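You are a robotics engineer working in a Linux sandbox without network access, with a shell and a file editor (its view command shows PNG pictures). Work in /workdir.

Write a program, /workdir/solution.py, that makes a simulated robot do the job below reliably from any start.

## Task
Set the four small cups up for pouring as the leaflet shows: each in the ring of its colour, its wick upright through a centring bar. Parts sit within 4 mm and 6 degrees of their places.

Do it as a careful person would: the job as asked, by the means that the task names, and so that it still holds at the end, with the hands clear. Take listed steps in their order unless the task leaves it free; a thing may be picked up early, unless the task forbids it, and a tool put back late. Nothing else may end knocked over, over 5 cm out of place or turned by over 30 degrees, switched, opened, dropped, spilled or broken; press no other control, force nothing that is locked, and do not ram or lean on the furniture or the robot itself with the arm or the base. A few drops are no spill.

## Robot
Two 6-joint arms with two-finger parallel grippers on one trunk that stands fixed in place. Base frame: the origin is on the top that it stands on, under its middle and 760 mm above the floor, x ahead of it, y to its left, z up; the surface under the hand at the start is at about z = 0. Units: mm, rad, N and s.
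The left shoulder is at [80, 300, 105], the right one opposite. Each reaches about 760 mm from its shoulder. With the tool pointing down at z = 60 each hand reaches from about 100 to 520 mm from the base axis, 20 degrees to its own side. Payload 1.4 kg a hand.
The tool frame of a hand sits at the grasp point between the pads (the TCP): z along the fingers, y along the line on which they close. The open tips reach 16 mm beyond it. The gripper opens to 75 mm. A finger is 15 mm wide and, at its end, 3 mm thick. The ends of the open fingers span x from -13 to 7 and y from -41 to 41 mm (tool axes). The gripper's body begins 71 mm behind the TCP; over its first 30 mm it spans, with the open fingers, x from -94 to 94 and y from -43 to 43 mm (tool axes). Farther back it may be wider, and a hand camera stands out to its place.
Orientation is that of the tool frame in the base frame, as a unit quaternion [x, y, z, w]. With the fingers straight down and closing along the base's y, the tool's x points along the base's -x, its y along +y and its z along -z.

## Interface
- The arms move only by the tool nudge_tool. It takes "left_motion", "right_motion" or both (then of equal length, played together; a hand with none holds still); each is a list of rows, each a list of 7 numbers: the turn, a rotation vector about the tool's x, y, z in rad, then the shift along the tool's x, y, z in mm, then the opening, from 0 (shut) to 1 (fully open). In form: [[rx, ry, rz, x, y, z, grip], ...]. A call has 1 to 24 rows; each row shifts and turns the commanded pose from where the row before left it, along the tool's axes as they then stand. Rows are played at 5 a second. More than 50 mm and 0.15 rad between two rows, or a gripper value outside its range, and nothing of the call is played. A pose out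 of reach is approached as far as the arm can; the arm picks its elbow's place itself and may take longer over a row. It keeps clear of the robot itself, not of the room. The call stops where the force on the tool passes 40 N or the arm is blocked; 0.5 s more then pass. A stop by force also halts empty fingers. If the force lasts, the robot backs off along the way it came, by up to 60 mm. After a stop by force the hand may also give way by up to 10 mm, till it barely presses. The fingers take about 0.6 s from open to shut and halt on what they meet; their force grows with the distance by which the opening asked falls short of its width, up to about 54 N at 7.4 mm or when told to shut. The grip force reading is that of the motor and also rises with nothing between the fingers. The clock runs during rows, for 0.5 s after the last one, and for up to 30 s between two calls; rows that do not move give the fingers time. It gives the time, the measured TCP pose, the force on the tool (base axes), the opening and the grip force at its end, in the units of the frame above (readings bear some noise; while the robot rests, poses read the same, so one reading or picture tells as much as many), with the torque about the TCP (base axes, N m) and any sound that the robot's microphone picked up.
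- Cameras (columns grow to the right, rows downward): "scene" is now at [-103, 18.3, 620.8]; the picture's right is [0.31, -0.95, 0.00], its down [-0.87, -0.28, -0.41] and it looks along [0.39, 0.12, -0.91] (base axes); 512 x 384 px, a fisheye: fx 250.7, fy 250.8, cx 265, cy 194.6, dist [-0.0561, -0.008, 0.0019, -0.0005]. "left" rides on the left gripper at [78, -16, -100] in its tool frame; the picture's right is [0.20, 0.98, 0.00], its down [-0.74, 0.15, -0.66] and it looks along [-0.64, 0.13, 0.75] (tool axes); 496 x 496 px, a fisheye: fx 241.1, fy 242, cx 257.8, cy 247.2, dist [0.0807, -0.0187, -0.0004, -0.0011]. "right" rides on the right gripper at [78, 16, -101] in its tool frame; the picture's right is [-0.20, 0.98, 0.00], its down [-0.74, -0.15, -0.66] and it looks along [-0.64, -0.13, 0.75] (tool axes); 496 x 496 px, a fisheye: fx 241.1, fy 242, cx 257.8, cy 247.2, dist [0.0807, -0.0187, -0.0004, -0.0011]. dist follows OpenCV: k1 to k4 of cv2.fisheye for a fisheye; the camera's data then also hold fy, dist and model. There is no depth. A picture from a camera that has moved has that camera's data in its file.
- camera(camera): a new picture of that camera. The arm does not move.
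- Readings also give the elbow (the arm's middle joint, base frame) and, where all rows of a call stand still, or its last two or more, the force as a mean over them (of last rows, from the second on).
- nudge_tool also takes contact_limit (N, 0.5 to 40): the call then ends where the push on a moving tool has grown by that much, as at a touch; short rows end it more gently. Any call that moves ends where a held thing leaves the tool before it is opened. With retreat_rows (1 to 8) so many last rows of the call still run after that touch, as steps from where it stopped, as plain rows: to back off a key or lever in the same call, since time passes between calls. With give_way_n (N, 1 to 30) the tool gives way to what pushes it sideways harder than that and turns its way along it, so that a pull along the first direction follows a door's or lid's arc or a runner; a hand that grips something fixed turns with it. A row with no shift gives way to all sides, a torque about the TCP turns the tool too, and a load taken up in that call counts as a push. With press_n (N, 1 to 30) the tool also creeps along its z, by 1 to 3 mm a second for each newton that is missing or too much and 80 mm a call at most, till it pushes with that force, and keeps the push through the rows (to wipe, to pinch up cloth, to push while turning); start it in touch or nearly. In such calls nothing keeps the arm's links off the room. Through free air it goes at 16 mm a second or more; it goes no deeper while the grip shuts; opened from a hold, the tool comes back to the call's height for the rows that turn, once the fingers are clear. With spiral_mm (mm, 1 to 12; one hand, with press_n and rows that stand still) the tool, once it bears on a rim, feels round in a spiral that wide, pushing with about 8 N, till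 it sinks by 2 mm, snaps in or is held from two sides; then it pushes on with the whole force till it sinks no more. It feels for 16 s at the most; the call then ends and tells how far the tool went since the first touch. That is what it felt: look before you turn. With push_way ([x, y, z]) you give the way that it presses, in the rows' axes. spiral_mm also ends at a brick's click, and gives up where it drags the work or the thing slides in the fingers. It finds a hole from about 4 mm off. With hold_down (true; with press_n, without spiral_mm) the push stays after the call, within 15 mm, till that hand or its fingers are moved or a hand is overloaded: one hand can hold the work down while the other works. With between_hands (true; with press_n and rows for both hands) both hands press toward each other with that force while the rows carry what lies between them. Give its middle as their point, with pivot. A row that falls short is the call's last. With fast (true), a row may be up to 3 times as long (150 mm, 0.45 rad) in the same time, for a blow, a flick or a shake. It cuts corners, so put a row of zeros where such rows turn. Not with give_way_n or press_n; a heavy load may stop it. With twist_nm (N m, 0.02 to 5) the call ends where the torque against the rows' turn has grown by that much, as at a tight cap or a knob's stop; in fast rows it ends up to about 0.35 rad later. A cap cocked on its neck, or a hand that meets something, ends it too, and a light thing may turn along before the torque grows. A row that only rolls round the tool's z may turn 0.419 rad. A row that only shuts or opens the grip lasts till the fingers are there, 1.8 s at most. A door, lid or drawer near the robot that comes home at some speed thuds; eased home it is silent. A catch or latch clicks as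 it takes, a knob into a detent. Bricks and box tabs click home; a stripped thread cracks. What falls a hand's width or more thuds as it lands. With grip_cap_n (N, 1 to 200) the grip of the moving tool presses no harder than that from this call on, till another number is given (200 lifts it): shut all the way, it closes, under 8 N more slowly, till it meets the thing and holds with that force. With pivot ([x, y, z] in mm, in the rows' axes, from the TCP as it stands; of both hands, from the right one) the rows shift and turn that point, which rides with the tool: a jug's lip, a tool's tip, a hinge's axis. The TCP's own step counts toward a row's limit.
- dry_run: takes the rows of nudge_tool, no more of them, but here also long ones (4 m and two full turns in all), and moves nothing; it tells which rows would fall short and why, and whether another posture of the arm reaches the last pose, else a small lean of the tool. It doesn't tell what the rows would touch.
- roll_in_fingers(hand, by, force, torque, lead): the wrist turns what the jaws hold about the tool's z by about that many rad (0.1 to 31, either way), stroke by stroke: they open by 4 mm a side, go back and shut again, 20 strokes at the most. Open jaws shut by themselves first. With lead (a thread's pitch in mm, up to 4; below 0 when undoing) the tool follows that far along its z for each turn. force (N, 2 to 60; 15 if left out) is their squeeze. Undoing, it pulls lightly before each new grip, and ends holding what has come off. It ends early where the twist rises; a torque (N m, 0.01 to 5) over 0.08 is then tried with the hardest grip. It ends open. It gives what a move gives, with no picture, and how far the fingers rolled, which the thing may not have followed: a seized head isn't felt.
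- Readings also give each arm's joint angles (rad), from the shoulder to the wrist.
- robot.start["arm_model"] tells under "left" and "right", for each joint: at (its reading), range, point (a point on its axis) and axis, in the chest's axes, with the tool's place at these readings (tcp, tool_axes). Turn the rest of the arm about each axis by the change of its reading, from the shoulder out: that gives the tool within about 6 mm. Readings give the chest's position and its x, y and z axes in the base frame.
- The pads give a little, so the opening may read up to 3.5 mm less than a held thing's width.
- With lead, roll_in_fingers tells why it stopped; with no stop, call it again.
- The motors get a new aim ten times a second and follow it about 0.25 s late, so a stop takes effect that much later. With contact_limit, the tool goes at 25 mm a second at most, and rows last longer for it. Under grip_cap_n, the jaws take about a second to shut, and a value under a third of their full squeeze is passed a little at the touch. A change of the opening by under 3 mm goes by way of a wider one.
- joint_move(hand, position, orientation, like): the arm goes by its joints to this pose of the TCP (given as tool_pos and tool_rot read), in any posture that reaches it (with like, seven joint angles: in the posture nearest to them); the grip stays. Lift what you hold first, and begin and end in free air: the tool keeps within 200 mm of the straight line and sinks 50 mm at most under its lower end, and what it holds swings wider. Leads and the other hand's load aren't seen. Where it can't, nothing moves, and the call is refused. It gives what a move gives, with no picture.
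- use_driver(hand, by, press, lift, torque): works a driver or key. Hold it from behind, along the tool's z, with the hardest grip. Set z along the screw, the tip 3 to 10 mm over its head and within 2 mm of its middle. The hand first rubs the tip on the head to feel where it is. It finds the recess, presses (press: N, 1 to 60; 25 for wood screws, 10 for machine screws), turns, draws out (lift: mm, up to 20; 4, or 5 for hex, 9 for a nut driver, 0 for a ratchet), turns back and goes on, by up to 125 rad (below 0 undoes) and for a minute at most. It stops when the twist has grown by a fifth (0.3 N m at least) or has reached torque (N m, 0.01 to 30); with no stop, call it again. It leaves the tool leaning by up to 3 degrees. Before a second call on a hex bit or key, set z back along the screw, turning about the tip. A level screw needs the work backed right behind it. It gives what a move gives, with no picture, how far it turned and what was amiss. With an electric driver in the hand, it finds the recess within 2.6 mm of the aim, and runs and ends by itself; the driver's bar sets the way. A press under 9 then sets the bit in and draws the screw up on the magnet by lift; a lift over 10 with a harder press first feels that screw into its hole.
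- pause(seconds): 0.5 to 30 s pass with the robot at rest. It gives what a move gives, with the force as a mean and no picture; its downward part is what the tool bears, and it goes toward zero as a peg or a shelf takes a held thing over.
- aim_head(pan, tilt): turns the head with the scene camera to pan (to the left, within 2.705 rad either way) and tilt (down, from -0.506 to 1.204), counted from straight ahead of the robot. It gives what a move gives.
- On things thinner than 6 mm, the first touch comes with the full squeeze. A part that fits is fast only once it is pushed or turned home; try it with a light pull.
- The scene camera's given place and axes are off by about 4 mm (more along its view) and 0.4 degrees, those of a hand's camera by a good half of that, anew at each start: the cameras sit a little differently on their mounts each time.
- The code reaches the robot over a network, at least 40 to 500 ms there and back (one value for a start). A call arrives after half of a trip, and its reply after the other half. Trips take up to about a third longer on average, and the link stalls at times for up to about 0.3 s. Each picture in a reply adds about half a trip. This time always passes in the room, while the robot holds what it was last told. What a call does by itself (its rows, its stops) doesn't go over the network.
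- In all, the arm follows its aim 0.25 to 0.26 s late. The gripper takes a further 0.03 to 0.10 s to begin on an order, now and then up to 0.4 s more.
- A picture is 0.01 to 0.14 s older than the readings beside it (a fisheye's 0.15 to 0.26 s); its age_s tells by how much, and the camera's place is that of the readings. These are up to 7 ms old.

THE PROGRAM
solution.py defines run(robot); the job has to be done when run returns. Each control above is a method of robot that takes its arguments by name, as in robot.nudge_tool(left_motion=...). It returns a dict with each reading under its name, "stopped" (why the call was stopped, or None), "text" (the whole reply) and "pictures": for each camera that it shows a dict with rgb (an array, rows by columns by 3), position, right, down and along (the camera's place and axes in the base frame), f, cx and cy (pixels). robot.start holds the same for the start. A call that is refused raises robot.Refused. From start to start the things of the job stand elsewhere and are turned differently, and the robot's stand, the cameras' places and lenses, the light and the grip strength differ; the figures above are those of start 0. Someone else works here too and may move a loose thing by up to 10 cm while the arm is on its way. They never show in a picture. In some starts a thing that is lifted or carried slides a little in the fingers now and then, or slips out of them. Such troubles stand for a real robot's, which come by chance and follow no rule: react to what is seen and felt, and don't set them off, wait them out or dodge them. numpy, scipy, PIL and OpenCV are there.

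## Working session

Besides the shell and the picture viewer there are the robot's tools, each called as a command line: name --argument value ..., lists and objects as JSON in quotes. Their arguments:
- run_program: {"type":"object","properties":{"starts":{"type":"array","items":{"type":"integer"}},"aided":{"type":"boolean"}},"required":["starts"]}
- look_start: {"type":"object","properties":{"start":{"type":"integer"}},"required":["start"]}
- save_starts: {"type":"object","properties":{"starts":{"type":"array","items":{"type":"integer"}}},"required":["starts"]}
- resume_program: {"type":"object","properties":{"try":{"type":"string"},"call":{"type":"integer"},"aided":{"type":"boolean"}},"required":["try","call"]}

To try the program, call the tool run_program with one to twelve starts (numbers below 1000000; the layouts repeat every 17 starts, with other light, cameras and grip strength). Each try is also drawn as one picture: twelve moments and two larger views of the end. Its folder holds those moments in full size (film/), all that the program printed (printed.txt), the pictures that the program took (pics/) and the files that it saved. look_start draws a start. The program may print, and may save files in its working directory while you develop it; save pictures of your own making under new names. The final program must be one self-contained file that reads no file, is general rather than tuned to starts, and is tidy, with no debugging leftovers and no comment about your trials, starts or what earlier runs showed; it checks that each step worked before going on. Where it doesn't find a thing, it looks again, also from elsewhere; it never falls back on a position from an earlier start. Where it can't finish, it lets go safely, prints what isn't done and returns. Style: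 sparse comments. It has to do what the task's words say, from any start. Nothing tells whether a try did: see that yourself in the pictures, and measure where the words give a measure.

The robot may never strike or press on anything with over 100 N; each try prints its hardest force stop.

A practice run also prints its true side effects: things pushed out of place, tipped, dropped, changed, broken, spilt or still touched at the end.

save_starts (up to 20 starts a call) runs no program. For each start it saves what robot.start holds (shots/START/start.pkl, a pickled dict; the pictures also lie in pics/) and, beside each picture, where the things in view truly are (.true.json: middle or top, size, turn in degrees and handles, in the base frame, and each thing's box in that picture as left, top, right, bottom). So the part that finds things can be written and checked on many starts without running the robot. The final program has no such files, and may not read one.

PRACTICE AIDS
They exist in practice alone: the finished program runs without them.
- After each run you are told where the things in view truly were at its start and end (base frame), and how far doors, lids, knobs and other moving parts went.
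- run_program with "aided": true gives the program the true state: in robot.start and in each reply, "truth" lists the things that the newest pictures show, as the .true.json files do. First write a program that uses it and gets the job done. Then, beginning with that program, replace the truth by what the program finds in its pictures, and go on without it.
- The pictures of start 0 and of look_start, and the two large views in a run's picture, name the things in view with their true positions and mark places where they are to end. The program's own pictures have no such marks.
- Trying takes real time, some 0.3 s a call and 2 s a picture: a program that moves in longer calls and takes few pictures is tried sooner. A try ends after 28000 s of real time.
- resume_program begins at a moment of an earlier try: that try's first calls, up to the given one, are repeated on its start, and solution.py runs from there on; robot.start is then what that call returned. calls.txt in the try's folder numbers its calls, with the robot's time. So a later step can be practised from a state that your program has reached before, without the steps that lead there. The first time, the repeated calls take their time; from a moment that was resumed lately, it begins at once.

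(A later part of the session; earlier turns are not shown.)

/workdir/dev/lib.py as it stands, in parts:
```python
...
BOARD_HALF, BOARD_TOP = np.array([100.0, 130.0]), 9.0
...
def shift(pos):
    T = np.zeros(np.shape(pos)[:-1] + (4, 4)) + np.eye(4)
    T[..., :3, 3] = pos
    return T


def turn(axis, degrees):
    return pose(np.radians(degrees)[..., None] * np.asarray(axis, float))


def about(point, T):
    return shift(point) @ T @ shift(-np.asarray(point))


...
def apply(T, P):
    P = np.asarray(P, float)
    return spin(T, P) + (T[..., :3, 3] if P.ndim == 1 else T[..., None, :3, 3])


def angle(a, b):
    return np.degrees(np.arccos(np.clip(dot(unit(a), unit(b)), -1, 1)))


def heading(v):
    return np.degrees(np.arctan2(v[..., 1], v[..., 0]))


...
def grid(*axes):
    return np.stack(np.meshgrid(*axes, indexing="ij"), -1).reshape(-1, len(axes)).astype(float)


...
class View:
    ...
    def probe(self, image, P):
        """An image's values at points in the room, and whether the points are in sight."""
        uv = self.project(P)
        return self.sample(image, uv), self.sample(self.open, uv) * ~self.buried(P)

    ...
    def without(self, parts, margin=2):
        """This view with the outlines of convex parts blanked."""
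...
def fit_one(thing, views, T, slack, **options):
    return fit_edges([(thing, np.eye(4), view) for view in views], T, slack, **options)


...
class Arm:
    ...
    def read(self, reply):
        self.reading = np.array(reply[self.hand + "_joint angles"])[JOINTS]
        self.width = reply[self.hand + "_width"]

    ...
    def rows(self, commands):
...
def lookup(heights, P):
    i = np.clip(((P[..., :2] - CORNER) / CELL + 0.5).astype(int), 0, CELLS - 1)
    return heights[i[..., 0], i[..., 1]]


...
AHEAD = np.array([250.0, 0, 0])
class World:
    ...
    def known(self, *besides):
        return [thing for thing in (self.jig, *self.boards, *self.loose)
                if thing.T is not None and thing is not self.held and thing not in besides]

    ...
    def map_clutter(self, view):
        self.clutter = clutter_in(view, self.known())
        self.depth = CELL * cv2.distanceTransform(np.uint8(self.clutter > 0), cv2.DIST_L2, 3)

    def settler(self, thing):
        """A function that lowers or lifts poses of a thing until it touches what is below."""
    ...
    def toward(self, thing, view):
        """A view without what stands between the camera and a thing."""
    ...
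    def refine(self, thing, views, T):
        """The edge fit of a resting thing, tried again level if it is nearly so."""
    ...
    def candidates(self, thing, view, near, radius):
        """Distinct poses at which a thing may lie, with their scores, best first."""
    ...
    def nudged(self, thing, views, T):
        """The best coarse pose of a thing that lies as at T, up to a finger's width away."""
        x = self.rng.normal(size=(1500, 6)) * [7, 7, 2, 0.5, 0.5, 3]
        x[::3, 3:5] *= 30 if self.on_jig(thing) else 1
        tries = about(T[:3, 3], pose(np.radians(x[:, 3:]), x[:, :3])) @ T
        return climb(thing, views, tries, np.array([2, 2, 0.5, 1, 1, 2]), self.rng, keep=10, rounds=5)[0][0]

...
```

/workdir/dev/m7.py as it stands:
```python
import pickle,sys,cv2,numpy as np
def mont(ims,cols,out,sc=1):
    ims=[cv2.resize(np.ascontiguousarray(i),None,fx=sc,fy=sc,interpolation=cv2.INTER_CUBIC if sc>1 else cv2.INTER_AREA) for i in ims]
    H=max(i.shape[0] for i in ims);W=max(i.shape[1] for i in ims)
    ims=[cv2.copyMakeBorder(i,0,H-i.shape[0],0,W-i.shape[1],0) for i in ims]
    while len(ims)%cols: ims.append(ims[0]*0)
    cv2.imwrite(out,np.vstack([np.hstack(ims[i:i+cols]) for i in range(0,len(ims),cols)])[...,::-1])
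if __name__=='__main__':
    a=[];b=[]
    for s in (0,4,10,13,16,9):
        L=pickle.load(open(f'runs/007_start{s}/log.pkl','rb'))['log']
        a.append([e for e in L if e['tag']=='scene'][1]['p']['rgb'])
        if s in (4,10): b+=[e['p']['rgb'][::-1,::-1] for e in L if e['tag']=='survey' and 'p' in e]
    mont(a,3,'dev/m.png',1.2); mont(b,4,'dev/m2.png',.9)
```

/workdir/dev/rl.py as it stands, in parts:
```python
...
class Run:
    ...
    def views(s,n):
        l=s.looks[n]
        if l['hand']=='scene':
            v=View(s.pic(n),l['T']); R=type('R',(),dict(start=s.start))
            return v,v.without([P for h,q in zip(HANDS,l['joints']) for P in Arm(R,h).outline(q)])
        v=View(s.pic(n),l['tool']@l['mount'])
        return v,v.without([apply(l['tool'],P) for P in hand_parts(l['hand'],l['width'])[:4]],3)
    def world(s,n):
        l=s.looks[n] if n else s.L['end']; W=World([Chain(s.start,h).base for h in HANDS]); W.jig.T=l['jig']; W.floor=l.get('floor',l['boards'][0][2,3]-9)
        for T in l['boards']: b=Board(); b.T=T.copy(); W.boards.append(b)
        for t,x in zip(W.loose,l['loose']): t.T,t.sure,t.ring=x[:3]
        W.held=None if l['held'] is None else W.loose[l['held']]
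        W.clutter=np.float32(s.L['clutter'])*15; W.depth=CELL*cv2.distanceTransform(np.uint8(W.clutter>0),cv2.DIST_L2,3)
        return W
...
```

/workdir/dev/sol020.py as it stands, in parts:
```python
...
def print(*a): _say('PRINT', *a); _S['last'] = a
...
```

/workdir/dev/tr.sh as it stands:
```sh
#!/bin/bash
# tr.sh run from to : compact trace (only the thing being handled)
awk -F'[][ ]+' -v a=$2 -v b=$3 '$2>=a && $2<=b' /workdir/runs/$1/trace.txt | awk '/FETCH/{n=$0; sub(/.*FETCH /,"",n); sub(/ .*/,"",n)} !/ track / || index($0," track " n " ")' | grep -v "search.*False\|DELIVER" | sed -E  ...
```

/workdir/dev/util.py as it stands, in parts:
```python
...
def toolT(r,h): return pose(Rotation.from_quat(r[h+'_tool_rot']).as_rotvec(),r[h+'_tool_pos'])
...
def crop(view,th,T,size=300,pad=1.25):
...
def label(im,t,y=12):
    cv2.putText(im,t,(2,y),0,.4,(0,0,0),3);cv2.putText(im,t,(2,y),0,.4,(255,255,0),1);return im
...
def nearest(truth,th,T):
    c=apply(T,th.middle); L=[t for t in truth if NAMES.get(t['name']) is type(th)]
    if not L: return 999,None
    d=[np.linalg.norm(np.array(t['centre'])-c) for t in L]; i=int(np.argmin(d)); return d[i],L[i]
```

```bash
cd /workdir/dev; cat x53.py; cat > x56.py <<'E'
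"""cup search in the survey picture: true merit and best false one"""
from rl import *
import lib
from multiprocessing import Pool
def one(d):
    r=Run(os.path.basename(d)); n=min(k for k,l in r.looks.items() if l['hand']=='scene'); l=r.looks[n]
    nxt=min(m for m in r.looks if m>n); W=r.world(nxt); view=r.views(n)[1]
    cups=[np.array(x['centre'],float) for x in (r.start.get('truth') or [])+(l['truth'] or []) if x['name']=='small casting cup']
    for t in W.loose: t.T,t.sure=None,False
    W.map_clutter(view); out=[]
    for cup in W.cups:
        v=view.without([W.jig.outline]); rows=[]
        for T,score in W.candidates(cup,v,AHEAD,700)[:8]:
            if score<cup.least_score*0.6: continue
            fit=W.refine(cup,[v],T); c=apply(fit.T,cup.middle); e=min(np.linalg.norm(c-x) for x in cups)
            rows.append((fit.support+0.6*score-cup.least_merit,score,fit.support,fit.seen,e,angle(fit.T[:3,2],Z),c,lookup(W.clutter,c)))
        ok=[x for x in rows if x[2]>0.48 and x[3]>.5]
        f=lambda x:'-' if x is None else f'm{x[0]:.2f} sc{x[1]:.2f} su{x[2]:.2f} se{x[3]:.2f} e{x[4]:.0f} t{x[5]:.0f} cl{x[7]:.0f}'
        out.append(f'{os.path.basename(d):13s} {cup.colour:6s} T: {f(max([x for x in ok if x[4]<15],key=lambda x:x[0],default=None)):52s} F: {f(max([x for x in ok if x[4]>=15],key=lambda x:x[0],default=None))}')
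    return '\n'.join(out)
if __name__=='__main__':
    with Pool(2) as p:
        for o in p.map(one,sorted(d for g in sys.argv[1:] for d in glob.glob('/workdir/runs/'+g))): print(o)
E
time python x56.py '020*' '019*' > x56.out; awk '{print}' x56.out | grep -v "F: -" | cut -c1-140; echo; grep "F: -" x56.out | sed 's/.*T: //' | sort | head -20 | cut -c1-60
```

```text
"""held-thing bench: python x53.py glob Kind [all]"""
from rl import *
from multiprocessing import Pool
KIND=getattr(lib,sys.argv[2])
def job(name):
    r=Run(name); out=[]; J=Job.__new__(Job); last=None
    for n,l in r.looks.items():
        if l['held'] is None or l['hand']=='scene': last=None; continue
        W=r.world(n); th=W.held
        if type(th) is not KIND: continue
        old=[x for x in open(r.dir+'/trace.txt') if x.startswith(f'[{n:3d}') and 'feel sup' in x]
        if not old: continue
        if last!=l['held']: J.taken=J.seat=l['taken']
        last=l['held']; J.world=W
        arm=type('A',(),dict(holds=True,mount=l['mount'],hand=l['hand'],width=l['width']))
        t0=time.time(); J.feel(arm,r.views(n)[0]); t0=time.time()-t0
        v=r.views(n)[0].seen_from(l['mount']).without(hand_parts(arm.hand,arm.width)[:4],1)
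        if KIND is Cup: v=v.narrowed(np.clip((arm.width+3)/(2*CUP_MOUTH),.7,1))
        nxt=r.looks.get(min([m for m in r.looks if m>n],default=0),r.L['end'])
        s0,s1=(fit_one(th,[v],T,np.ones(6)*.01,reaches=(2,)).support for T in (nxt['seat'] if nxt['held'] is not None else l['seat'],J.seat))
        T=l['tool']@J.seat; e,t=nearest(l['truth'],th,T)
        out.append(dict(run=name,n=n,s0=s0,s1=s1,dt=angle(T[:3,2],Z)-t['tilt'] if t else 0,e=e,seat=J.seat,v=None,time=t0,moved=apart(J.seat,l['taken'])))
    return out
if __name__=='__main__':
    R=sum(Pool(2).map(job,[os.path.basename(d) for g in sys.argv[1].split(',') for d in sorted(glob.glob('/workdir/runs/'+g))],1),[])
    pickle.dump(R,open('held.pkl','wb'))
    print(len(R),'old',np.percentile([x['s0'] for x in R],[2,10,25,50]),'new',np.percentile([x['s1'] for x in R],[2,10,25,50]),'dt',np.percentile([abs(x['dt']) for x in R],[50,90,98]),'time',np.mean([x['time'] for x in R]))
    for x in R:
        if x['s1']<.45 or abs(x['dt'])>5 or x['s1']<x['s0']-.08: print(x['run'],x['n'],f"{x['s0']:.2f} {x['s1']:.2f} dt{x['dt']:.0f} e{x['e']:.0f} moved {x['moved']:.0f}")
019_start104  pink   T: -                                                    F: m0.66 sc0.84 su0.66 se1.00 e16 t79 cl105
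019_start105  blue   T: m0.73 sc0.85 su0.72 se1.00 e10 t81 cl90              F: m0.61 sc0.66 su0.71 se1.00 e20 t55 cl90
019_start109  blue   T: m0.81 sc0.89 su0.77 se1.00 e5 t86 cl240              F: m0.52 sc0.75 su0.57 se1.00 e16 t109 cl240
019_start111  pink   T: m0.70 sc0.90 su0.66 se1.00 e1 t87 cl105              F: m0.56 sc0.79 su0.59 se1.00 e16 t111 cl120
019_start112  pink   T: -                                                    F: m0.56 sc0.75 su0.61 se1.00 e17 t0 cl0
019_start113  pink   T: m0.81 sc0.84 su0.81 se0.79 e14 t84 cl300             F: m0.71 sc0.74 su0.77 se0.69 e23 t60 cl300
019_start115  pink   T: m0.74 sc0.93 su0.68 se1.00 e7 t81 cl270              F: m0.69 sc0.86 su0.67 se1.00 e17 t56 cl270
019_start116  green  T: m0.73 sc0.86 su0.72 se1.00 e13 t87 cl90              F: m0.55 sc0.68 su0.64 se1.00 e21 t54 cl90
019_start116  pink   T: m0.46 sc0.47 su0.68 se0.57 e13 t84 cl15              F: m0.19 sc0.28 su0.52 se0.58 e21 t60 cl0
020_start172  blue   T: -                                                    F: m0.17 sc0.30 su0.49 se1.00 e217 t55 cl300
020_start172  pink   T: m0.69 sc0.93 su0.63 se1.00 e10 t79 cl90              F: m0.44 sc0.72 su0.51 se1.00 e31 t78 cl75
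020_start173  blue   T: m0.64 sc0.86 su0.62 se1.00 e12 t81 cl90              F: m0.53 sc0.66 su0.63 se1.00 e21 t56 cl90
020_start174  pink   T: m0.73 sc0.84 su0.73 se1.00 e13 t87 cl255             F: m0.49 sc0.73 su0.55 se1.00 e29 t114 cl270
020_start180  pink   T: m0.65 sc0.77 su0.69 se1.00 e9 t0 cl0                 F: m0.57 sc0.61 su0.70 se1.00 e18 t0 cl0
020_start181  green  T: m0.67 sc0.88 su0.64 se1.00 e11 t84 cl90              F: m0.63 sc0.73 su0.70 se1.00 e20 t57 cl90
020_start181  pink   T: m0.76 sc0.83 su0.77 se0.90 e11 t83 cl300             F: m0.69 sc0.75 su0.74 se0.88 e17 t60 cl300
020_start183  blue   T: -                                                    F: m0.19 sc0.31 su0.50 se1.00 e199 t57 cl300
020_start183  pink   T: m0.77 sc0.96 su0.69 se1.00 e5 t82 cl270              F: m0.53 sc0.81 su0.55 se1.00 e16 t53 cl270
020_start184  green  T: m0.66 sc0.85 su0.65 se1.00 e9 t81 cl270              F: m0.47 sc0.65 su0.58 se1.00 e17 t53 cl255
020_start184  pink   T: m0.65 sc0.59 su0.80 se0.66 e9 t82 cl300              F: m0.44 sc0.47 su0.65 se0.63 e21 t55 cl15

-                                                    F: -
-                                                    F: -
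-                                                    F: -
-                                                    F: -
-                                                    F: -
-                                                    F: -
-                                                    F: -
-                                                    F: -
-                                                    F: -
-                                                    F: -
-                                                    F: -
-                                                    F: -
m0.24 sc0.29 su0.56 se1.00 e5 t0 cl0                 F: -
m0.28 sc0.41 su0.53 se1.00 e5 t0 cl0                 F: -
m0.31 sc0.35 su0.60 se1.00 e10 t0 cl0                F: -
m0.31 sc0.42 su0.55 se1.00 e14 t0 cl0                F: -
m0.32 sc0.35 su0.61 se1.00 e8 t0 cl0                 F: -
m0.34 sc0.46 su0.57 se1.00 e7 t0 cl0                 F: -
m0.34 sc0.48 su0.55 se1.00 e4 t0 cl0                 F: -
m0.35 sc0.39 su0.61 se1.00 e11 t0 cl0                F: -
real	0m55.731s
user	1m38.976s
sys	0m10.252s
```

```bash
cd /workdir/dev; ./tr.sh 020_start172 42 102 160 | grep -v "aimed\|feel"; cat > x57.py <<'E'
"""how slate-like the planned stay spot looks: for all looks with a held thing heading for a stay"""
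from rl import *
import re
for d in sorted(x for g in sys.argv[1].split(',') for x in glob.glob('/workdir/runs/'+g)):
    r=Run(os.path.basename(d)); tr=open(d+'/trace.txt').read().split('\n')
    for n,l in r.looks.items():
        if l['held'] is None or not any(x.startswith(f'[{n:3d}') and ' level ' in x for x in tr): continue
        W=r.world(min([m for m in r.looks if m>n],default=0)); W.held=th=W.loose[l['held']]; T=l['tool']@l['seat']
        v=r.views(n)[1].without([apply(T,th.hull)],3).without([t.outline for t in W.known(W.jig,*W.boards)],3)
        c=apply(T,th.middle); P=np.r_[c[:2],W.floor+BOARD_TOP]+grid(*[np.linspace(-36,36,9)]*2,[0])
        s,seen=v.probe('slate',P); 
        print(os.path.basename(d),n,th.name,f'z{T[2,3]:.0f} seen {seen.mean():.2f} odd {((s<.5)*seen).mean():.2f} share {((s<.5)*seen).sum()/(seen.sum()+1e-6):.2f}')
E
python x57.py '020*,019*' > x57.out; wc -l x57.out; awk '$NF>0.04' x57.out
```

```text
[42 125] level -6.0 sup 0.57 seen 0.45
[42 125] search wick0 True at [287.2 -193.7 45.8] tilt 2 yaw -56 | err [7.2 4.3 -6.2] tt 0
[42 125] search wick1 True at [224.8 -194.4 45.7] tilt 2 yaw -43 | err [4.8 3.6 -6.3] tt 0
[42 125] search wick2 True at [349.8 -192.8 45.8] tilt 2 yaw 78 | err [9.8 5.2 -6.2] tt 0
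[42 125] search wick3 True at [411.5 -192.6 45.8] tilt 1 yaw 147 | err [11.5 5.4 -6.2] tt 0
[42 125] search bar0 True at [205.3 -76.7 9.2] tilt 0 yaw -162 | err [3.3 2.3 -5.8] tt 0
[42 125] search bar1 True at [437.2 -137.9 10.4] tilt 18 yaw -175 | err [7.2 3.1 -4.6] tt 0
[42 125] search bar2 True at [65.4 -102.5 0.6] tilt 0 yaw 68 | err [0.4 0.5 -5.4] tt 0
[42 125] search bar3 True at [516.6 -217.3 0.5] tilt 0 yaw 156 | err [10.6 3.7 -5.5] tt 0
[42 125] FETCH pink cup -> pink left c5.7 [488.2 466.7 29.4] lean 11 j6 88 j7 -9 m0.42 at [475.7 464.2 27. ] tilt 79 yaw 12 | err [1.7 9.2 2. ] tt 83
[47 165] level -6.0 sup 0.75 seen 0.28
[47 165] track pink cup True sup 0.75 seen 1.00 at [469.2 465.1 22.9] tilt 83 yaw 12 | err [-4.8 10.1 -2.1] tt 83
[49 168] level -6.2 sup 0.70 seen 0.32
[49 168] track pink cup True sup 0.72 seen 1.00 at [465.2 463.1 19.6] tilt 84 yaw 14 | err [-8.8 8.1 -5.4] tt 83
[49 168] approached left c5.7 [477.8 466. 21. ] lean 6 j6 89 j7 -8 m0.34
[55 180] grip 0 w 50.5 f 2.2
[60 191] level -2.0 sup 0.85 seen 0.33
[62 195] level -2.3 sup 0.78 seen 0.33
[62 195] approached left c5.6 [196.2 431.4 36.4] lean 8 j6 98 j7 84 m0.46
[69 208] PRINT the pink cup has met something on its way down
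[69 208] RECOVER <run_path>.Setback: the pink cup has met something on its way down
[73 213] level -2.3 sup 0.66 seen 0.34
[75 216] level -2.9 sup 0.55 seen 0.27
[75 216] approached left c5.6 [196.2 431.4 35.8] lean 8 j6 98 j7 84 m0.45
[80 226] !! TEXT heard: crack
[80 226] PRINT the pink cup has met something on its way down
[80 226] RECOVER <run_path>.Setback: the pink cup has met something on its way down
[84 239] level -3.1 sup 0.80 seen 0.55
[86 242] level -2.4 sup 0.81 seen 0.42
[86 242] approached left c3.0 [216.7 442.4 36.4] lean 8 j6 90 j7 2 m0.34
[89 248] PRINT the pink cup has met something on its way down
[89 248] RECOVER <run_path>.Setback: the pink cup has met something on its way down
[93 252] level -2.1 sup 0.82 seen 0.52
[95 255] level -2.2 sup 0.82 seen 0.42
[95 255] approached left c3.0 [216.7 442.4 36.5] lean 8 j6 90 j7 2 m0.34
[97 260] PRINT the pink cup has met something on its way down
[97 260] RECOVER <run_path>.Setback: the pink cup has met something on its way down
[99 264] grip 46 w 75.0 f 0.0
[100 266] EXPLORE ['pink cup']
[102 271] level -4.0 sup 0.51 seen 0.71
[102 271] search pink cup True at [179.9 399.6 32.8] tilt 83 yaw 61 | err [-6.1 5.6 -1.2] tt 83
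[102 271] FETCH pink cup -> pink left c2.9 [186.9 410.9 36.3] lean 30 j6 85 j7 9 m0.19 at [179.9 399.6 32.8] tilt 83 yaw 61 | err [-6.1 5.6 -1.2] tt 83
55 x57.out
020_start174 105 pink cup z103 seen 0.01 odd 0.01 share 1.00
020_start174 107 pink cup z58 seen 0.10 odd 0.04 share 0.37
```

```bash
cd /workdir/dev; cat util.py | head -40; cat > x58.py <<'E'
"""supports of a bar's four rolls, by true tilt"""
from rl import *
from multiprocessing import Pool
def job(name):
    r=Run(name); out=[]
    for n,l in r.looks.items():
        if l['hand']=='scene' or not l['truth'] or n<40: continue
        W=r.world(min([m for m in r.looks if m>n],default=0)); W.held=None if l['held'] is None else W.loose[l['held']]
        v=None
        for b in W.bars:
            if b.T is None or b is W.held: continue
            e,t=nearest(l['truth'],b,b.T)
            if not t or e>15 or np.linalg.norm(b.centre-apply(l['tool'],l['mount'][:3,3]))>300: continue
            if t['tilt']<30 and (n%7 or not b.sure): continue
            v=v or r.views(n)[1]
            if W.held: v=v.without([apply(l['tool']@l['seat'],W.held.hull)],3)
            u=W.toward(b,v)
            if u.probe('pale',b.outline)[1].mean()<.6: continue
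            res=[]
            for roll in (0,90,-90,180):
                T=shift(b.centre)@turn(Z,heading(b.T[:3,0]))@turn(X,roll)@shift(-b.middle)
                T=shift((T[2,3]*0)*Z)@T
                f=max([W.refine(b,[u],T),W.refine(b,[u],W.nudged(b,[u],T))],key=lambda f:f.support)
                res.append((f.support,b.score(u,f.T[None])[0],angle(f.T[:3,2],Z)))
            out.append(f"{name} {n} tt{t['tilt']} z{t['centre'][2]} d{np.linalg.norm(b.centre-v.eye):.0f} | "+' | '.join(f'{s:.2f} {c:.2f} {a:3.0f}' for s,c,a in res))
    return out
if __name__=='__main__':
    for o in Pool(2).map(job,[os.path.basename(d) for g in sys.argv[1].split(',') for d in sorted(glob.glob('/workdir/runs/'+g))],1): print('\n'.join(o))
E
time python x58.py '020_start174,020_start180' > x58.out; sort -t' ' -k3,3V -s x58.out | cut -c10-
```

```text
from lib import *
import lib,pickle,glob,time,sys
from m7 import mont
np.set_printoptions(precision=2,suppress=True,linewidth=200)
def camT(p): return from_axes([p['right'],p['down'],p['along']],p['position'])
def toolT(r,h): return pose(Rotation.from_quat(r[h+'_tool_rot']).as_rotvec(),r[h+'_tool_pos'])
def handview(p,r,h,T=None,width=None):
    v=View(p,camT(p)); t=toolT(r,h)
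    v=v.without([apply(t,P) for P in hand_parts(h,r[h+'_width'] if width is None else width)[:4]],4)
    if T is not None: v.T=T
    return v
def draw(view,things,sc=2,im=None,found=False):
    if im is None: im=cv2.resize(np.uint8(np.clip(view.rgb*(0.6+0.4*view.open[...,None]),0,255)),None,fx=sc,fy=sc,interpolation=cv2.INTER_CUBIC)
    for th,T in things:
        for P,al,out,cue,w in th.edges(apply(inv(T),view.eye)):
            if not len(P): continue
            for u in view.project(apply(T,P)):
                cv2.circle(im,tuple(np.int32(np.round(((u+.5)*sc-.5)*8))),5,(255,0,0),-1,cv2.LINE_AA,3)
    return im
def crop(view,th,T,size=300,pad=1.25):
    uv=view.project(apply(T,th.hull)); c=(uv.min(0)+uv.max(0))/2; r=np.ptp(uv,axis=0).max()/2*pad+4
    s=size/2/r; M=np.array([[s,0,size/2-s*c[0]],[0,s,size/2-s*c[1]]])
    im=cv2.warpAffine(np.uint8(np.clip(view.rgb*(0.7+0.3*view.open[...,None]),0,255)),M,(size,size),flags=cv2.INTER_CUBIC)
    for P,al,out,cue,w in th.edges(apply(inv(T),view.eye)):
        if not len(P): continue
        for u in view.project(apply(T,P)):
            cv2.circle(im,tuple(np.int32(np.round(((u-c)*s+size/2)*8))),6,(255,0,0),-1,cv2.LINE_AA,3)
    return np.ascontiguousarray(im[::-1,::-1] if view.rgb.shape[0]==496 else im)
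def label(im,t,y=12):
    cv2.putText(im,t,(2,y),0,.4,(0,0,0),3);cv2.putText(im,t,(2,y),0,.4,(255,255,0),1);return im
rng=np.random.default_rng(0)
def jig_in(view,T0):
    J=Jig(); x=rng.normal(size=(3000,6))*[20,20,10,2,2,4]
    T,s=climb(J,[view],about(T0[:3,3],pose(np.radians(x[:,3:]),x[:,:3]))@T0,np.array([5,5,5,2,2,2]),rng,keep=20)
    return fit_one(J,[view],T[0],np.array([30,30,30,10,10,10])),s[0]
def true_jig(truth):
    t=[t for t in truth if t['name']=='pouring jig'][0]
    return shift([*t['centre'][:2],28])@turn(Z,t['yaw'])
def arms_outline(start,qs):
    out=[]
174 245 tt0 z6.0 d284 | 0.65 0.77   0 | 0.38 0.41  90 | 0.52 0.46  95 | 0.42 0.75 180
174 252 tt0 z6.0 d282 | 0.65 0.40   0 | 0.38 0.37  90 | 0.51 0.40  95 | 0.42 0.34 180
174 357 tt0 z6.0 d155 | 0.66 0.87   0 | 0.25 0.25  90 | 0.42 0.20  89 | 0.51 0.39 180
174 427 tt0 z75.0 d157 | 0.60 0.36   0 | 0.37 0.33  90 | 0.40 0.42  94 | 0.37 0.30 180
180 210 tt0 z15.0 d217 | 0.73 1.13   0 | 0.49 0.82  90 | 0.50 0.84 105 | 0.59 1.10 165
180 266 tt0 z15.0 d236 | 0.73 1.13   0 | 0.40 0.73  90 | 0.49 0.76  87 | 0.47 1.09 180
180 266 tt0 z15.0 d156 | 0.71 1.09   0 | 0.41 0.64  73 | 0.44 0.78 106 | 0.55 0.98 180
180 469 tt0 z75.0 d197 | 0.60 0.79   0 | 0.35 0.34  90 | 0.37 0.10  99 | 0.40 0.68 180
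180 469 tt0 z75.0 d181 | 0.62 0.94   0 | 0.39 0.37  90 | 0.43 0.51  61 | 0.47 0.95 180
180 469 tt0 z75.0 d187 | 0.50 0.17   0 | 0.36 0.07  90 | 0.31 -0.23  82 | 0.37 -0.11 180
180 210 tt6 z8.0 d239 | 0.74 1.03   5 | 0.41 0.44  90 | 0.33 0.46  95 | 0.55 1.03 180
174 245 tt16 z13.0 d218 | 0.67 1.10   8 | 0.47 0.63  79 | 0.47 0.52 102 | 0.58 0.78 174
174 252 tt16 z13.0 d216 | 0.65 1.09   6 | 0.46 0.71  78 | 0.47 0.58 102 | 0.57 0.73 174
174 429 tt90 z8.0 d211 | 0.36 0.52   0 | 0.47 0.59  90 | 0.78 0.57  87 | 0.34 0.47 180
174 431 tt90 z8.0 d172 | 0.32 0.44   0 | 0.65 0.47  83 | 0.46 0.57  85 | 0.41 0.31 180
174 433 tt90 z8.0 d163 | 0.33 0.19   0 | 0.58 0.59  90 | 0.53 0.55  91 | 0.26 0.52 180
174 468 tt90 z17.0 d209 | 0.40 0.33   0 | 0.77 0.72  85 | 0.56 0.70  94 | 0.39 0.44 173
174 470 tt90 z17.0 d168 | 0.37 0.29   0 | 0.72 0.60  84 | 0.48 0.72  88 | 0.33 0.19 180
174 493 tt90 z17.0 d177 | 0.43 0.46   0 | 0.66 0.78  90 | 0.48 0.77  88 | 0.39 0.79 180
174 495 tt90 z17.0 d199 | 0.38 0.32   0 | 0.72 0.67  85 | 0.50 0.75  97 | 0.37 0.28 180
174 497 tt90 z17.0 d161 | 0.34 0.20   0 | 0.72 0.66  90 | 0.55 0.65  88 | 0.30 0.36 180
174 499 tt90 z17.0 d162 | 0.33 0.23   0 | 0.72 0.65  90 | 0.44 0.71  90 | 0.28 0.15 180
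174 525 tt90 z17.0 d172 | 0.42 0.70   0 | 0.47 0.82  90 | 0.68 0.89  91 | 0.33 0.60 180
174 527 tt90 z17.0 d214 | 0.40 0.39   0 | 0.52 0.72  90 | 0.78 0.74  88 | 0.36 0.40 180
174 529 tt90 z17.0 d171 | 0.39 0.33   0 | 0.49 0.63  90 | 0.74 0.70  88 | 0.36 0.36 180
180 44 tt90 z8.0 d287 | 0.35 0.58   0 | 0.59 0.58  90 | 0.45 0.70  91 | 0.34 0.51 180
180 181 tt90 z8.0 d253 | 0.58 0.54   0 | 0.67 0.54  90 | 0.56 0.54  90 | 0.43 0.54 180
180 230 tt90 z8.0 d297 | 0.39 0.74   0 | 0.54 0.52  90 | 0.48 0.51  91 | 0.33 0.69 180
180 236 tt90 z8.0 d297 | 0.40 0.78   0 | 0.54 0.58  90 | 0.41 0.61  89 | 0.34 0.60 180
180 295 tt90 z8.0 d298 | 0.44 0.64   0 | 0.54 0.52  90 | 0.46 0.39  90 | 0.36 0.43 180
180 297 tt90 z8.0 d265 | 0.49 0.46   7 | 0.54 0.47  90 | 0.52 0.46  91 | 0.38 0.39 180
180 302 tt90 z8.0 d268 | 0.49 0.78   9 | 0.62 0.61  90 | 0.59 0.47  89 | 0.40 0.69 180
180 318 tt90 z8.0 d198 | 0.35 0.37   0 | 0.75 0.53  85 | 0.55 0.45  93 | 0.33 0.23 180
180 320 tt90 z8.0 d162 | 0.36 0.24   0 | 0.70 0.29  82 | 0.42 0.48  86 | 0.29 0.24 180
180 339 tt90 z17.0 d272 | 0.34 0.50   0 | 0.49 0.88  90 | 0.56 1.04  89 | 0.46 0.69 180
180 345 tt90 z17.0 d189 | 0.17 0.30   0 | 0.31 0.43  90 | 0.29 0.42  91 | 0.14 -0.02 180
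180 350 tt90 z17.0 d197 | 0.28 0.36   0 | 0.50 0.50  90 | 0.69 0.52  88 | 0.34 0.29 180
180 352 tt90 z17.0 d158 | 0.23 0.12   0 | 0.47 0.55  90 | 0.69 0.54  88 | 0.27 0.45 180
174 551 tt180 z15.0 d187 | 0.50 1.03   5 | 0.37 0.84  90 | 0.54 0.86  86 | 0.69 1.06 180
174 553 tt180 z15.0 d205 | 0.71 1.13   0 | 0.58 0.91  72 | 0.53 0.83 107 | 0.73 1.12 180
174 555 tt180 z15.0 d166 | 0.74 1.12   0 | 0.55 0.90  72 | 0.28 0.58  96 | 0.74 1.10 180
174 575 tt180 z78.0 d192 | 0.61 0.89   0 | 0.52 0.90  59 | 0.54 0.73  74 | 0.64 0.90 180
174 579 tt180 z78.0 d293 | 0.45 0.70   0 | 0.41 0.58  90 | 0.39 0.64  66 | 0.61 0.64 180
180 375 tt180 z15.0 d180 | 0.44 1.10   0 | 0.33 0.59  94 | 0.41 0.67  85 | 0.62 1.09 180
180 435 tt180 z15.0 d240 | 0.50 1.13   0 | 0.57 0.86  76 | 0.41 0.86  96 | 0.68 1.11 180
180 437 tt180 z15.0 d197 | 0.52 1.04   5 | 0.57 0.86  82 | 0.42 0.85  96 | 0.66 1.01 180
180 445 tt180 z15.0 d221 | 0.49 1.12   0 | 0.60 0.82  77 | 0.45 0.81  95 | 0.68 1.10 180
180 447 tt180 z15.0 d235 | 0.49 1.13   0 | 0.54 0.82  75 | 0.39 0.82  94 | 0.65 1.06 180
180 449 tt180 z15.0 d195 | 0.42 1.08   0 | 0.54 0.85  82 | 0.40 0.84  95 | 0.65 0.95 180
180 454 tt180 z15.0 d194 | 0.45 1.06   0 | 0.55 0.84  83 | 0.40 0.84  96 | 0.64 0.91 180
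180 475 tt180 z15.0 d202 | 0.66 1.14   0 | 0.49 0.91  72 | 0.42 0.73 104 | 0.66 1.12 180
180 477 tt180 z15.0 d158 | 0.64 1.13   0 | 0.35 0.49  90 | 0.38 0.83 103 | 0.66 1.10 180
180 500 tt180 z78.0 d178 | 0.51 0.40   0 | 0.36 0.42  68 | 0.35 0.29 118 | 0.52 0.40 180
180 502 tt180 z78.0 d214 | 0.44 0.87   0 | 0.51 0.51  90 | 0.36 0.59  92 | 0.66 0.81 180
180 508 tt180 z78.0 d267 | 0.52 0.49   0 | 0.46 0.52  90 | 0.38 0.49  91 | 0.65 0.51 180
real	0m26.681s
user	0m45.290s
sys	0m0.227s
```

```bash
cd /workdir/dev; cat > x59.py <<'E'
"""truth of the thing nearest the busy tool, call by call"""
from rl import *
r=Run(sys.argv[1]); hand=sys.argv[2]; a,b=map(int,sys.argv[3:5]); name=sys.argv[5] if len(sys.argv)>5 else 'wick centring bar'
for n,(c,k,rep) in enumerate(r.calls,1):
    if not a<=n<=b or c!='nudge_tool': continue
    T=toolT(rep,hand); xs=[x for x in rep.get('truth') or [] if x['name']==name]
    x=min(xs,key=lambda x:np.linalg.norm(np.array(x['centre'])-T[:3,3])) if xs else None
    print(n,len(k[hand+'_motion']),'tool',T[:3,3].round(1),'jaw slant',round(90-angle(T[:3,1],Z)),'lean',round(angle(T[:3,2],-Z)),'w',rep[hand+'_width'],'F',np.round(rep[hand+'_ft_force']),'|',x and (x['centre'],x['yaw'],x['tilt']))
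E
python x59.py 020_start174 right 452 466; python x59.py 020_start174 right 483 492;python x59.py 020_start174 right 515 524; python x59.py 020_start174 right 541 551;  python x59.py 020_start180 left 362 374
```

```text
452 6 tool [338.5  24.2 118.6] jaw slant -58 lean 58 w 10.5 F [-1. -0. -3.] | ([340.0, 16.0, 99.0], 58.0, 32)
454 6 tool [334.6  26.9  69.6] jaw slant -58 lean 58 w 10.5 F [ 0. -0.  2.] | ([339.0, 15.0, 52.0], 58.0, 32)
456 6 tool [315.5  37.6  57.6] jaw slant -58 lean 58 w 10.5 F [ 0. -8. -1.] | ([319.0, 26.0, 38.0], 58.0, 33)
457 3 tool [316.8  38.5  59.1] jaw slant -58 lean 58 w 10.5 F [ 1.  1. -1.] | ([320.0, 26.0, 39.0], 58.0, 32)
458 3 tool [316.   38.5  58.9] jaw slant -58 lean 58 w 10.5 F [-0. -4. -1.] | ([320.0, 27.0, 39.0], 58.0, 32)
459 3 tool [315.8  38.4  57.9] jaw slant -58 lean 58 w 10.5 F [ 0.  5. -0.] | ([319.0, 26.0, 39.0], 58.0, 32)
460 3 tool [315.4  37.9  57.5] jaw slant -58 lean 58 w 10.5 F [-0. -3.  0.] | ([319.0, 26.0, 38.0], 58.0, 32)
461 3 tool [316.5  39.6  60.1] jaw slant -58 lean 58 w 10.5 F [ 0.  2. -2.] | ([320.0, 29.0, 40.0], 58.0, 33)
462 10 tool [337.   25.3  42.7] jaw slant -58 lean 58 w 10.5 F [ 0.  8. -1.] | ([339.0, 15.0, 24.0], 58.0, 32)
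463 6 tool [336.5  25.4  42.2] jaw slant -58 lean 58 w 24.8 F [ 0. -0.  0.] | ([347.0, 8.0, 17.0], 55.0, 90)
464 10 tool [317.4  35.9  86.3] jaw slant -58 lean 58 w 24.8 F [ 0.  1. -3.] | ([347.0, 8.0, 17.0], 55.0, 90)
465 1 tool [317.2  35.7  86.6] jaw slant -58 lean 58 w 74.5 F [ 1.  3. -2.] | ([347.0, 8.0, 17.0], 55.0, 90)
483 6 tool [312.2  37.6  56.1] jaw slant -59 lean 59 w 10.9 F [ 0. -7. -1.] | ([319.0, 28.0, 37.0], 60.0, 34)
484 3 tool [313.2  38.4  57.9] jaw slant -60 lean 60 w 10.9 F [-1. -7. -0.] | ([320.0, 28.0, 38.0], 60.0, 34)
485 3 tool [312.8  38.6  57. ] jaw slant -60 lean 60 w 10.9 F [ 0. -5.  0.] | ([320.0, 29.0, 37.0], 60.0, 34)
486 3 tool [312.9  38.9  57. ] jaw slant -59 lean 59 w 10.9 F [ 0. -5. -0.] | ([320.0, 29.0, 37.0], 60.0, 34)
487 11 tool [333.9  28.4  43. ] jaw slant -59 lean 59 w 10.9 F [-0.  7. -1.] | ([339.0, 19.0, 24.0], 60.0, 34)
488 3 tool [332.3  23.9  40. ] jaw slant -59 lean 59 w 10.9 F [ 0.  3. -2.] | ([337.0, 15.0, 20.0], 60.0, 34)
489 3 tool [333.3  26.4  42.7] jaw slant -59 lean 59 w 10.9 F [-0. -2. -2.] | ([338.0, 18.0, 23.0], 60.0, 34)
490 6 tool [333.3  26.6  43. ] jaw slant -59 lean 59 w 24.7 F [-0. -1. -1.] | ([346.0, 13.0, 17.0], 57.0, 90)
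491 11 tool [315.4  40.1  92.4] jaw slant -59 lean 60 w 24.7 F [-0. -1. -2.] | ([346.0, 13.0, 17.0], 57.0, 90)
492 1 tool [315.3  39.9  92.8] jaw slant -59 lean 60 w 75.0 F [ 0.  2. -2.] | ([346.0, 13.0, 17.0], 57.0, 90)
515 3 tool [254.7  37.2  56.6] jaw slant -59 lean 61 w 10.6 F [0. 1. 2.] | ([262.0, 28.0, 37.0], 59.0, 33)
516 3 tool [255.3  36.   58. ] jaw slant -59 lean 61 w 10.6 F [ 0.  5. -0.] | ([263.0, 26.0, 38.0], 59.0, 33)
517 3 tool [254.6  35.3  57.7] jaw slant -59 lean 61 w 10.6 F [ 2. -4.  0.] | ([262.0, 26.0, 38.0], 59.0, 33)
518 11 tool [275.5  24.3  40.3] jaw slant -59 lean 61 w 10.6 F [-2.  5. -2.] | ([282.0, 16.0, 22.0], 59.0, 33)
519 3 tool [273.9  25.8  42. ] jaw slant -59 lean 61 w 10.6 F [ 1.  5. -1.] | ([282.0, 16.0, 23.0], 59.0, 33)
520 3 tool [274.6  21.9  41.8] jaw slant -59 lean 61 w 10.6 F [-0.  3. -1.] | ([281.0, 13.0, 23.0], 59.0, 33)
521 3 tool [274.1  25.   42.5] jaw slant -59 lean 61 w 10.6 F [ 0. -2. -1.] | ([282.0, 15.0, 24.0], 59.0, 33)
522 6 tool [274.8  28.7  44.7] jaw slant -59 lean 62 w 24.4 F [ 1. -1. -1.] | ([286.0, 11.0, 17.0], 55.0, 90)
523 11 tool [258.2  40.5  94.9] jaw slant -59 lean 62 w 24.4 F [ 1.  1. -2.] | ([286.0, 11.0, 17.0], 55.0, 90)
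524 1 tool [258.1  40.   95.2] jaw slant -59 lean 62 w 75.2 F [ 1.  1. -2.] | ([286.0, 11.0, 17.0], 55.0, 90)
542 8 tool [ 312.  -504.4   41.6] jaw slant 55 lean 55 w 10.7 F [1. 3. 1.] | ([318.0, -501.0, 37.0], -64.0, 147)
543 3 tool [ 310.2 -503.5   39.3] jaw slant 55 lean 55 w 10.7 F [0. 4. 1.] | ([317.0, -500.0, 34.0], -64.0, 147)
544 11 tool [ 332.7 -492.8   22.7] jaw slant 54 lean 55 w 10.7 F [-1.  0.  2.] | ([338.0, -489.0, 19.0], -64.0, 147)
545 3 tool [ 330.7 -493.1   24.3] jaw slant 54 lean 54 w 10.7 F [ 0.  1. -2.] | ([337.0, -489.0, 20.0], -64.0, 147)
546 3 tool [ 330.7 -494.6   23.7] jaw slant 54 lean 55 w 10.7 F [0. 5. 1.] | ([337.0, -489.0, 20.0], -64.0, 147)
547 3 tool [ 331.6 -494.9   23.4] jaw slant 55 lean 55 w 10.7 F [-1.  5.  1.] | ([338.0, -490.0, 20.0], -64.0, 147)
548 6 tool [ 332.7 -494.2   25.7] jaw slant 56 lean 56 w 24.2 F [-1.  1.  2.] | ([336.0, -490.0, 17.0], -64.0, 156)
549 11 tool [ 312.8 -502.    74.6] jaw slant 56 lean 56 w 24.6 F [ 0.  0. -3.] | ([333.0, -492.0, 15.0], -63.0, 180)
550 1 tool [ 312.7 -501.6   74.9] jaw slant 56 lean 56 w 75.1 F [-0.  0. -3.] | ([333.0, -492.0, 15.0], -63.0, 180)
362 7 tool [327.5 430.  110.8] jaw slant -57 lean 61 w 10.5 F [-0. -0.  2.] | ([338.0, 418.0, 105.0], 31.0, 149)
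364 6 tool [328.7 427.1  54.9] jaw slant -57 lean 61 w 10.5 F [-0. -1.  2.] | ([339.0, 416.0, 50.0], 29.0, 149)
366 9 tool [315.7 447.9  41.8] jaw slant -57 lean 61 w 10.5 F [ 0. -5. -1.] | ([327.0, 436.0, 36.0], 28.0, 149)
367 3 tool [315.4 448.1  42. ] jaw slant -57 lean 61 w 10.5 F [-0. -5.  1.] | ([327.0, 436.0, 36.0], 28.0, 149)
368 3 tool [314.9 448.8  42.2] jaw slant -57 lean 61 w 10.5 F [-0. -3. -1.] | ([327.0, 436.0, 36.0], 29.0, 149)
369 3 tool [316.  450.7  42.6] jaw slant -57 lean 61 w 10.5 F [-0. -4.  0.] | ([328.0, 438.0, 36.0], 29.0, 149)
370 12 tool [330.5 430.   27.5] jaw slant -57 lean 61 w 10.5 F [ 1.  6. -1.] | ([341.0, 419.0, 22.0], 29.0, 149)
371 3 tool [328.5 428.3  25.9] jaw slant -57 lean 61 w 10.5 F [ 1.  5. -1.] | ([339.0, 417.0, 20.0], 29.0, 149)
372 6 tool [328.  426.2  27.9] jaw slant -57 lean 61 w 25.1 F [ 1.  3. -0.] | ([338.0, 418.0, 17.0], 29.0, 157)
373 12 tool [315.7 446.7  74.3] jaw slant -57 lean 61 w 25.1 F [ 0. -1. -3.] | ([336.0, 421.0, 15.0], 28.0, 180)
374 1 tool [315.3 446.6  75.3] jaw slant -57 lean 61 w 74.6 F [ 1. -1. -3.] | ([336.0, 421.0, 15.0], 28.0, 180)
```

```bash
cd /workdir/dev; ./tr.sh 020_start186 420 484 180 | grep -v "aimed\|level" | head -50; grep -l "left the fingers\|left the tool" ../runs/0{17,19,20}*/trace.txt
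```

```text
[420 1268] EXPLORE ['bar2']
[422 1273] search bar2 True at [169.5 -247. 8.3] tilt 19 yaw -114 | err [-0.5 2. -2.7] tt 20
[422 1273] PRINT no way to take the bar
[422 1273] RECOVER <run_path>.Setback: no way to take the bar
[423 1305] EXPLORE ['bar2']
[430 1332] search bar2 True at [173.5 -245.8 8.5] tilt 9 yaw -114 | err [3.5 3.2 -2.5] tt 20
[430 1332] FETCH bar2 -> pink right c2.1 [176.7 -237.3 23.5] lean 4 j6 90 j7 -40 m0.14 at [173.5 -245.8 8.5] tilt 9 yaw -114 | err [3.5 3.2 -2.5] tt 20
[436 1358] track bar2 True sup 0.70 seen 1.00 at [169.3 -246.6 8.9] tilt 9 yaw -114 | err [-0.7 2.4 -2.1] tt 20
[438 1361] track bar2 True sup 0.69 seen 1.00 at [169.4 -245.9 7.7] tilt 10 yaw -114 | err [-0.6 3.1 -3.3] tt 20
[438 1361] approached right c2.2 [173.3 -237.9 22.9] lean 5 j6 87 j7 -43 m0.12
[446 1376] grip 0 w 19.1 f 12.6
[448 1378] feel sup 0.37 0.39 0.45 0.40 0.45 0.40 0.39 0.43 0.34 w 18.8 seat [14.9 1.5 17.1] z [2.1 -3.6 -99.9] at [173.6 -251.4 39.9] tilt 7 yaw 81 | err [-1.4 1.6 -0.1] tt 36
[450 1382] feel sup 0.36 0.43 0.43 0.44 0.46 0.45 0.39 0.33 0.40 w 18.3 seat [14.8 1.5 21.5] z [10.9 -1.2 -99.4] at [192.4 -69.4 155.8] tilt 10 yaw 100 | err [0.4 -0.4 6.8] tt 37
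[450 1382] jig True sup 0.70 seen 0.47 at [228.8 -15.4 28.5] tilt 1 yaw -79 | err [2.8 2.6 0.5] tt 0
[451 1386] !! STOPPED stopped in row 5 (right hand): the held thing left the tool; the commanded pose is now the measured one
[451 1386] PRINT the right arm stopped: stopped in row 5 (right hand): the held thing left the tool; the commanded pose is now the measured one
[451 1386] RECOVER <run_path>.Setback: the right arm stopped: stopped in row 5 (right hand): the held thing left the tool; the commanded pose is now the measured one
[453 1388] PRINT the bar has left the fingers
[453 1388] RECOVER <run_path>.Setback: the bar has left the fingers
[454 1390] grip 4 w 31.7 f 0.0
[455 1392] EXPLORE ['bar2']
[457 1397] search bar2 True at [197.8 -68.4 80. ] tilt 90 yaw 103 | err [4.8 2.6 -0. ] tt 90
[459 1402] jig True sup 0.61 seen 0.52 at [230.4 -15.4 30.3] tilt 1 yaw -80 | err [4.4 2.6 2.3] tt 0
[459 1402] track bar2 True sup 0.36 seen 1.00 at [205.7 -72.2 74.4] tilt 0 yaw -76 | err [12.7 -1.2 -5.6] tt 90
[459 1402] judge bar2 False None 1 in jig [4. 12.6 -2.3] sup 0.36 seen 1.00
[461 1409] jig True sup 0.62 seen 0.55 at [228.5 -15.2 27.6] tilt 1 yaw -80 | err [2.5 2.8 -0.4] tt 0
[461 1409] track bar2 False sup 0.24 seen 1.00 at [190.8 -70.4 74. ] tilt 1 yaw -80 | err [-2.2 0.6 -6. ] tt 90
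[461 1409] judge bar2 False None 2 in jig [-0. 0. 0.] sup 0.24 seen 1.00
[463 1416] jig True sup 0.58 seen 0.56 at [227.8 -14.8 30. ] tilt 0 yaw -79 | err [1.8 3.2 2. ] tt 0
[463 1416] track bar2 False sup 0.31 seen 1.00 at [190.5 -69.9 76.8] tilt 0 yaw -79 | err [-2.5 1.1 -3.2] tt 90
[463 1416] judge bar2 False None 3 in jig [0. 0. 0.] sup 0.31 seen 1.00
[463 1416] EXPLORE ['bar2']
[465 1420] search bar2 True at [195.7 -67.9 80.4] tilt 90 yaw 102 | err [2.7 3.1 0.4] tt 90
[467 1425] jig True sup 0.62 seen 0.55 at [231.1 -16.8 29.6] tilt 0 yaw -80 | err [5.1 1.2 1.6] tt 0
[467 1425] track bar2 True sup 0.39 seen 1.00 at [201. -75.8 80.1] tilt 0 yaw -78 | err [8. -4.8 0.1] tt 90
[467 1425] judge bar2 False None 1 in jig [5.9 7.1 3.6] sup 0.39 seen 1.00
[469 1432] jig True sup 0.61 seen 0.56 at [228.1 -14.4 27.8] tilt 1 yaw -80 | err [2.1 3.6 -0.2] tt 0
[469 1432] track bar2 False sup 0.20 seen 1.00 at [190.6 -69.8 74.1] tilt 1 yaw -80 | err [-2.4 1.2 -5.9] tt 90
[469 1432] judge bar2 False None 2 in jig [0. 0. 0.] sup 0.20 seen 1.00
[471 1438] jig True sup 0.58 seen 0.53 at [227.7 -14.4 29.8] tilt 1 yaw -79 | err [1.7 3.6 1.8] tt 0
[471 1438] track bar2 False sup 0.23 seen 1.00 at [190.5 -69.7 76.5] tilt 1 yaw -79 | err [-2.5 1.3 -3.5] tt 90
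[471 1438] judge bar2 False None 3 in jig [0. 0. 0.] sup 0.23 seen 1.00
[471 1438] EXPLORE ['bar2']
[482 1478] search bar2 True at [259.5 -159.3 6.6] tilt 90 yaw -82 | err [66.5 -88.3 -73.4] tt 90
[482 1478] FETCH bar2 -> pink left c9.1 [259.4 -158.7 24.9] lean 16 j6 86 j7 -15 m0.45 at [259.5 -159.3 6.6] tilt 90 yaw -82 | err [66.5 -88.3 -73.4] tt 90
[483 1512] !! TEXT left hand out of reach, approached as far as the arm can: row 14 (row 14: the arm can't take that pose from this posture; short by 5.0 mm and 0.017 rad)
[483 1512] PRINT the left arm fell short
[483 1512] RECOVER <run_path>.Setback: the left arm fell short
../runs/020_start186/trace.txt
```

```bash
cd /workdir/dev; cat > x60.py <<'E'
from rl import *
r=Run(sys.argv[1]); k=int(sys.argv[2]); ims=[]
for n in map(int,sys.argv[3:]):
    W=r.world(min(m for m in r.looks if m>n)); b=W.bars[k]; v=W.toward(b,r.views(n)[1]); res=[]
    for roll in range(-30,31,10):
        T=b.T@about(b.middle,turn(X,roll))
        f=fit_one(b,[v],T,np.array([8,8,2.5,4,4,6])); g=fit_one(b,[v],T,np.array([8,8,2.5,12,12,6]))
        z=(W.settler(b)(T)-T)[2,3]
        res.append(f"{roll}: {f.support:.2f} r{np.degrees(np.arcsin(f.T[2,1])):.0f} / {g.support:.2f} r{np.degrees(np.arcsin(g.T[2,1])):.0f} dz{z:.0f}")
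        if roll in(-20,0,20): ims.append(label(crop(v,b,f.T,300,1.5),f'{n} {roll}'))
    print(n,' | '.join(res))
mont(ims,3,'/workdir/dev/m.png',1)
E
rm -f m.png; python x60.py 020_start186 2 422 436 438
```

```text
422 -30: 0.53 r-4 / 0.73 r16 dz3 | -20: 0.59 r4 / 0.73 r16 dz2 | -10: 0.72 r15 / 0.73 r16 dz1 | 0: 0.73 r16 / 0.73 r16 dz0 | 10: 0.72 r18 / 0.73 r16 dz1 | 20: 0.64 r25 / 0.73 r17 dz2 | 30: 0.48 r36 / 0.73 r17 dz2
436 -30: 0.47 r-23 / 0.51 r-17 dz1 | -20: 0.71 r-17 / 0.51 r-16 dz2 | -10: 0.45 r-12 / 0.70 r-1 dz1 | 0: 0.72 r-1 / 0.70 r17 dz1 | 10: 0.69 r16 / 0.70 r17 dz-1 | 20: 0.70 r17 / 0.70 r17 dz0 | 30: 0.69 r19 / 0.70 r17 dz1
438 -30: 0.42 r-29 / 0.47 r-17 dz3 | -20: 0.66 r-17 / 0.48 r-17 dz5 | -10: 0.65 r-13 / 0.64 r-7 dz4 | 0: 0.69 r-1 / 0.72 r17 dz4 | 10: 0.70 r17 / 0.72 r17 dz3 | 20: 0.72 r18 / 0.72 r17 dz2 | 30: 0.71 r19 / 0.72 r18 dz3
```

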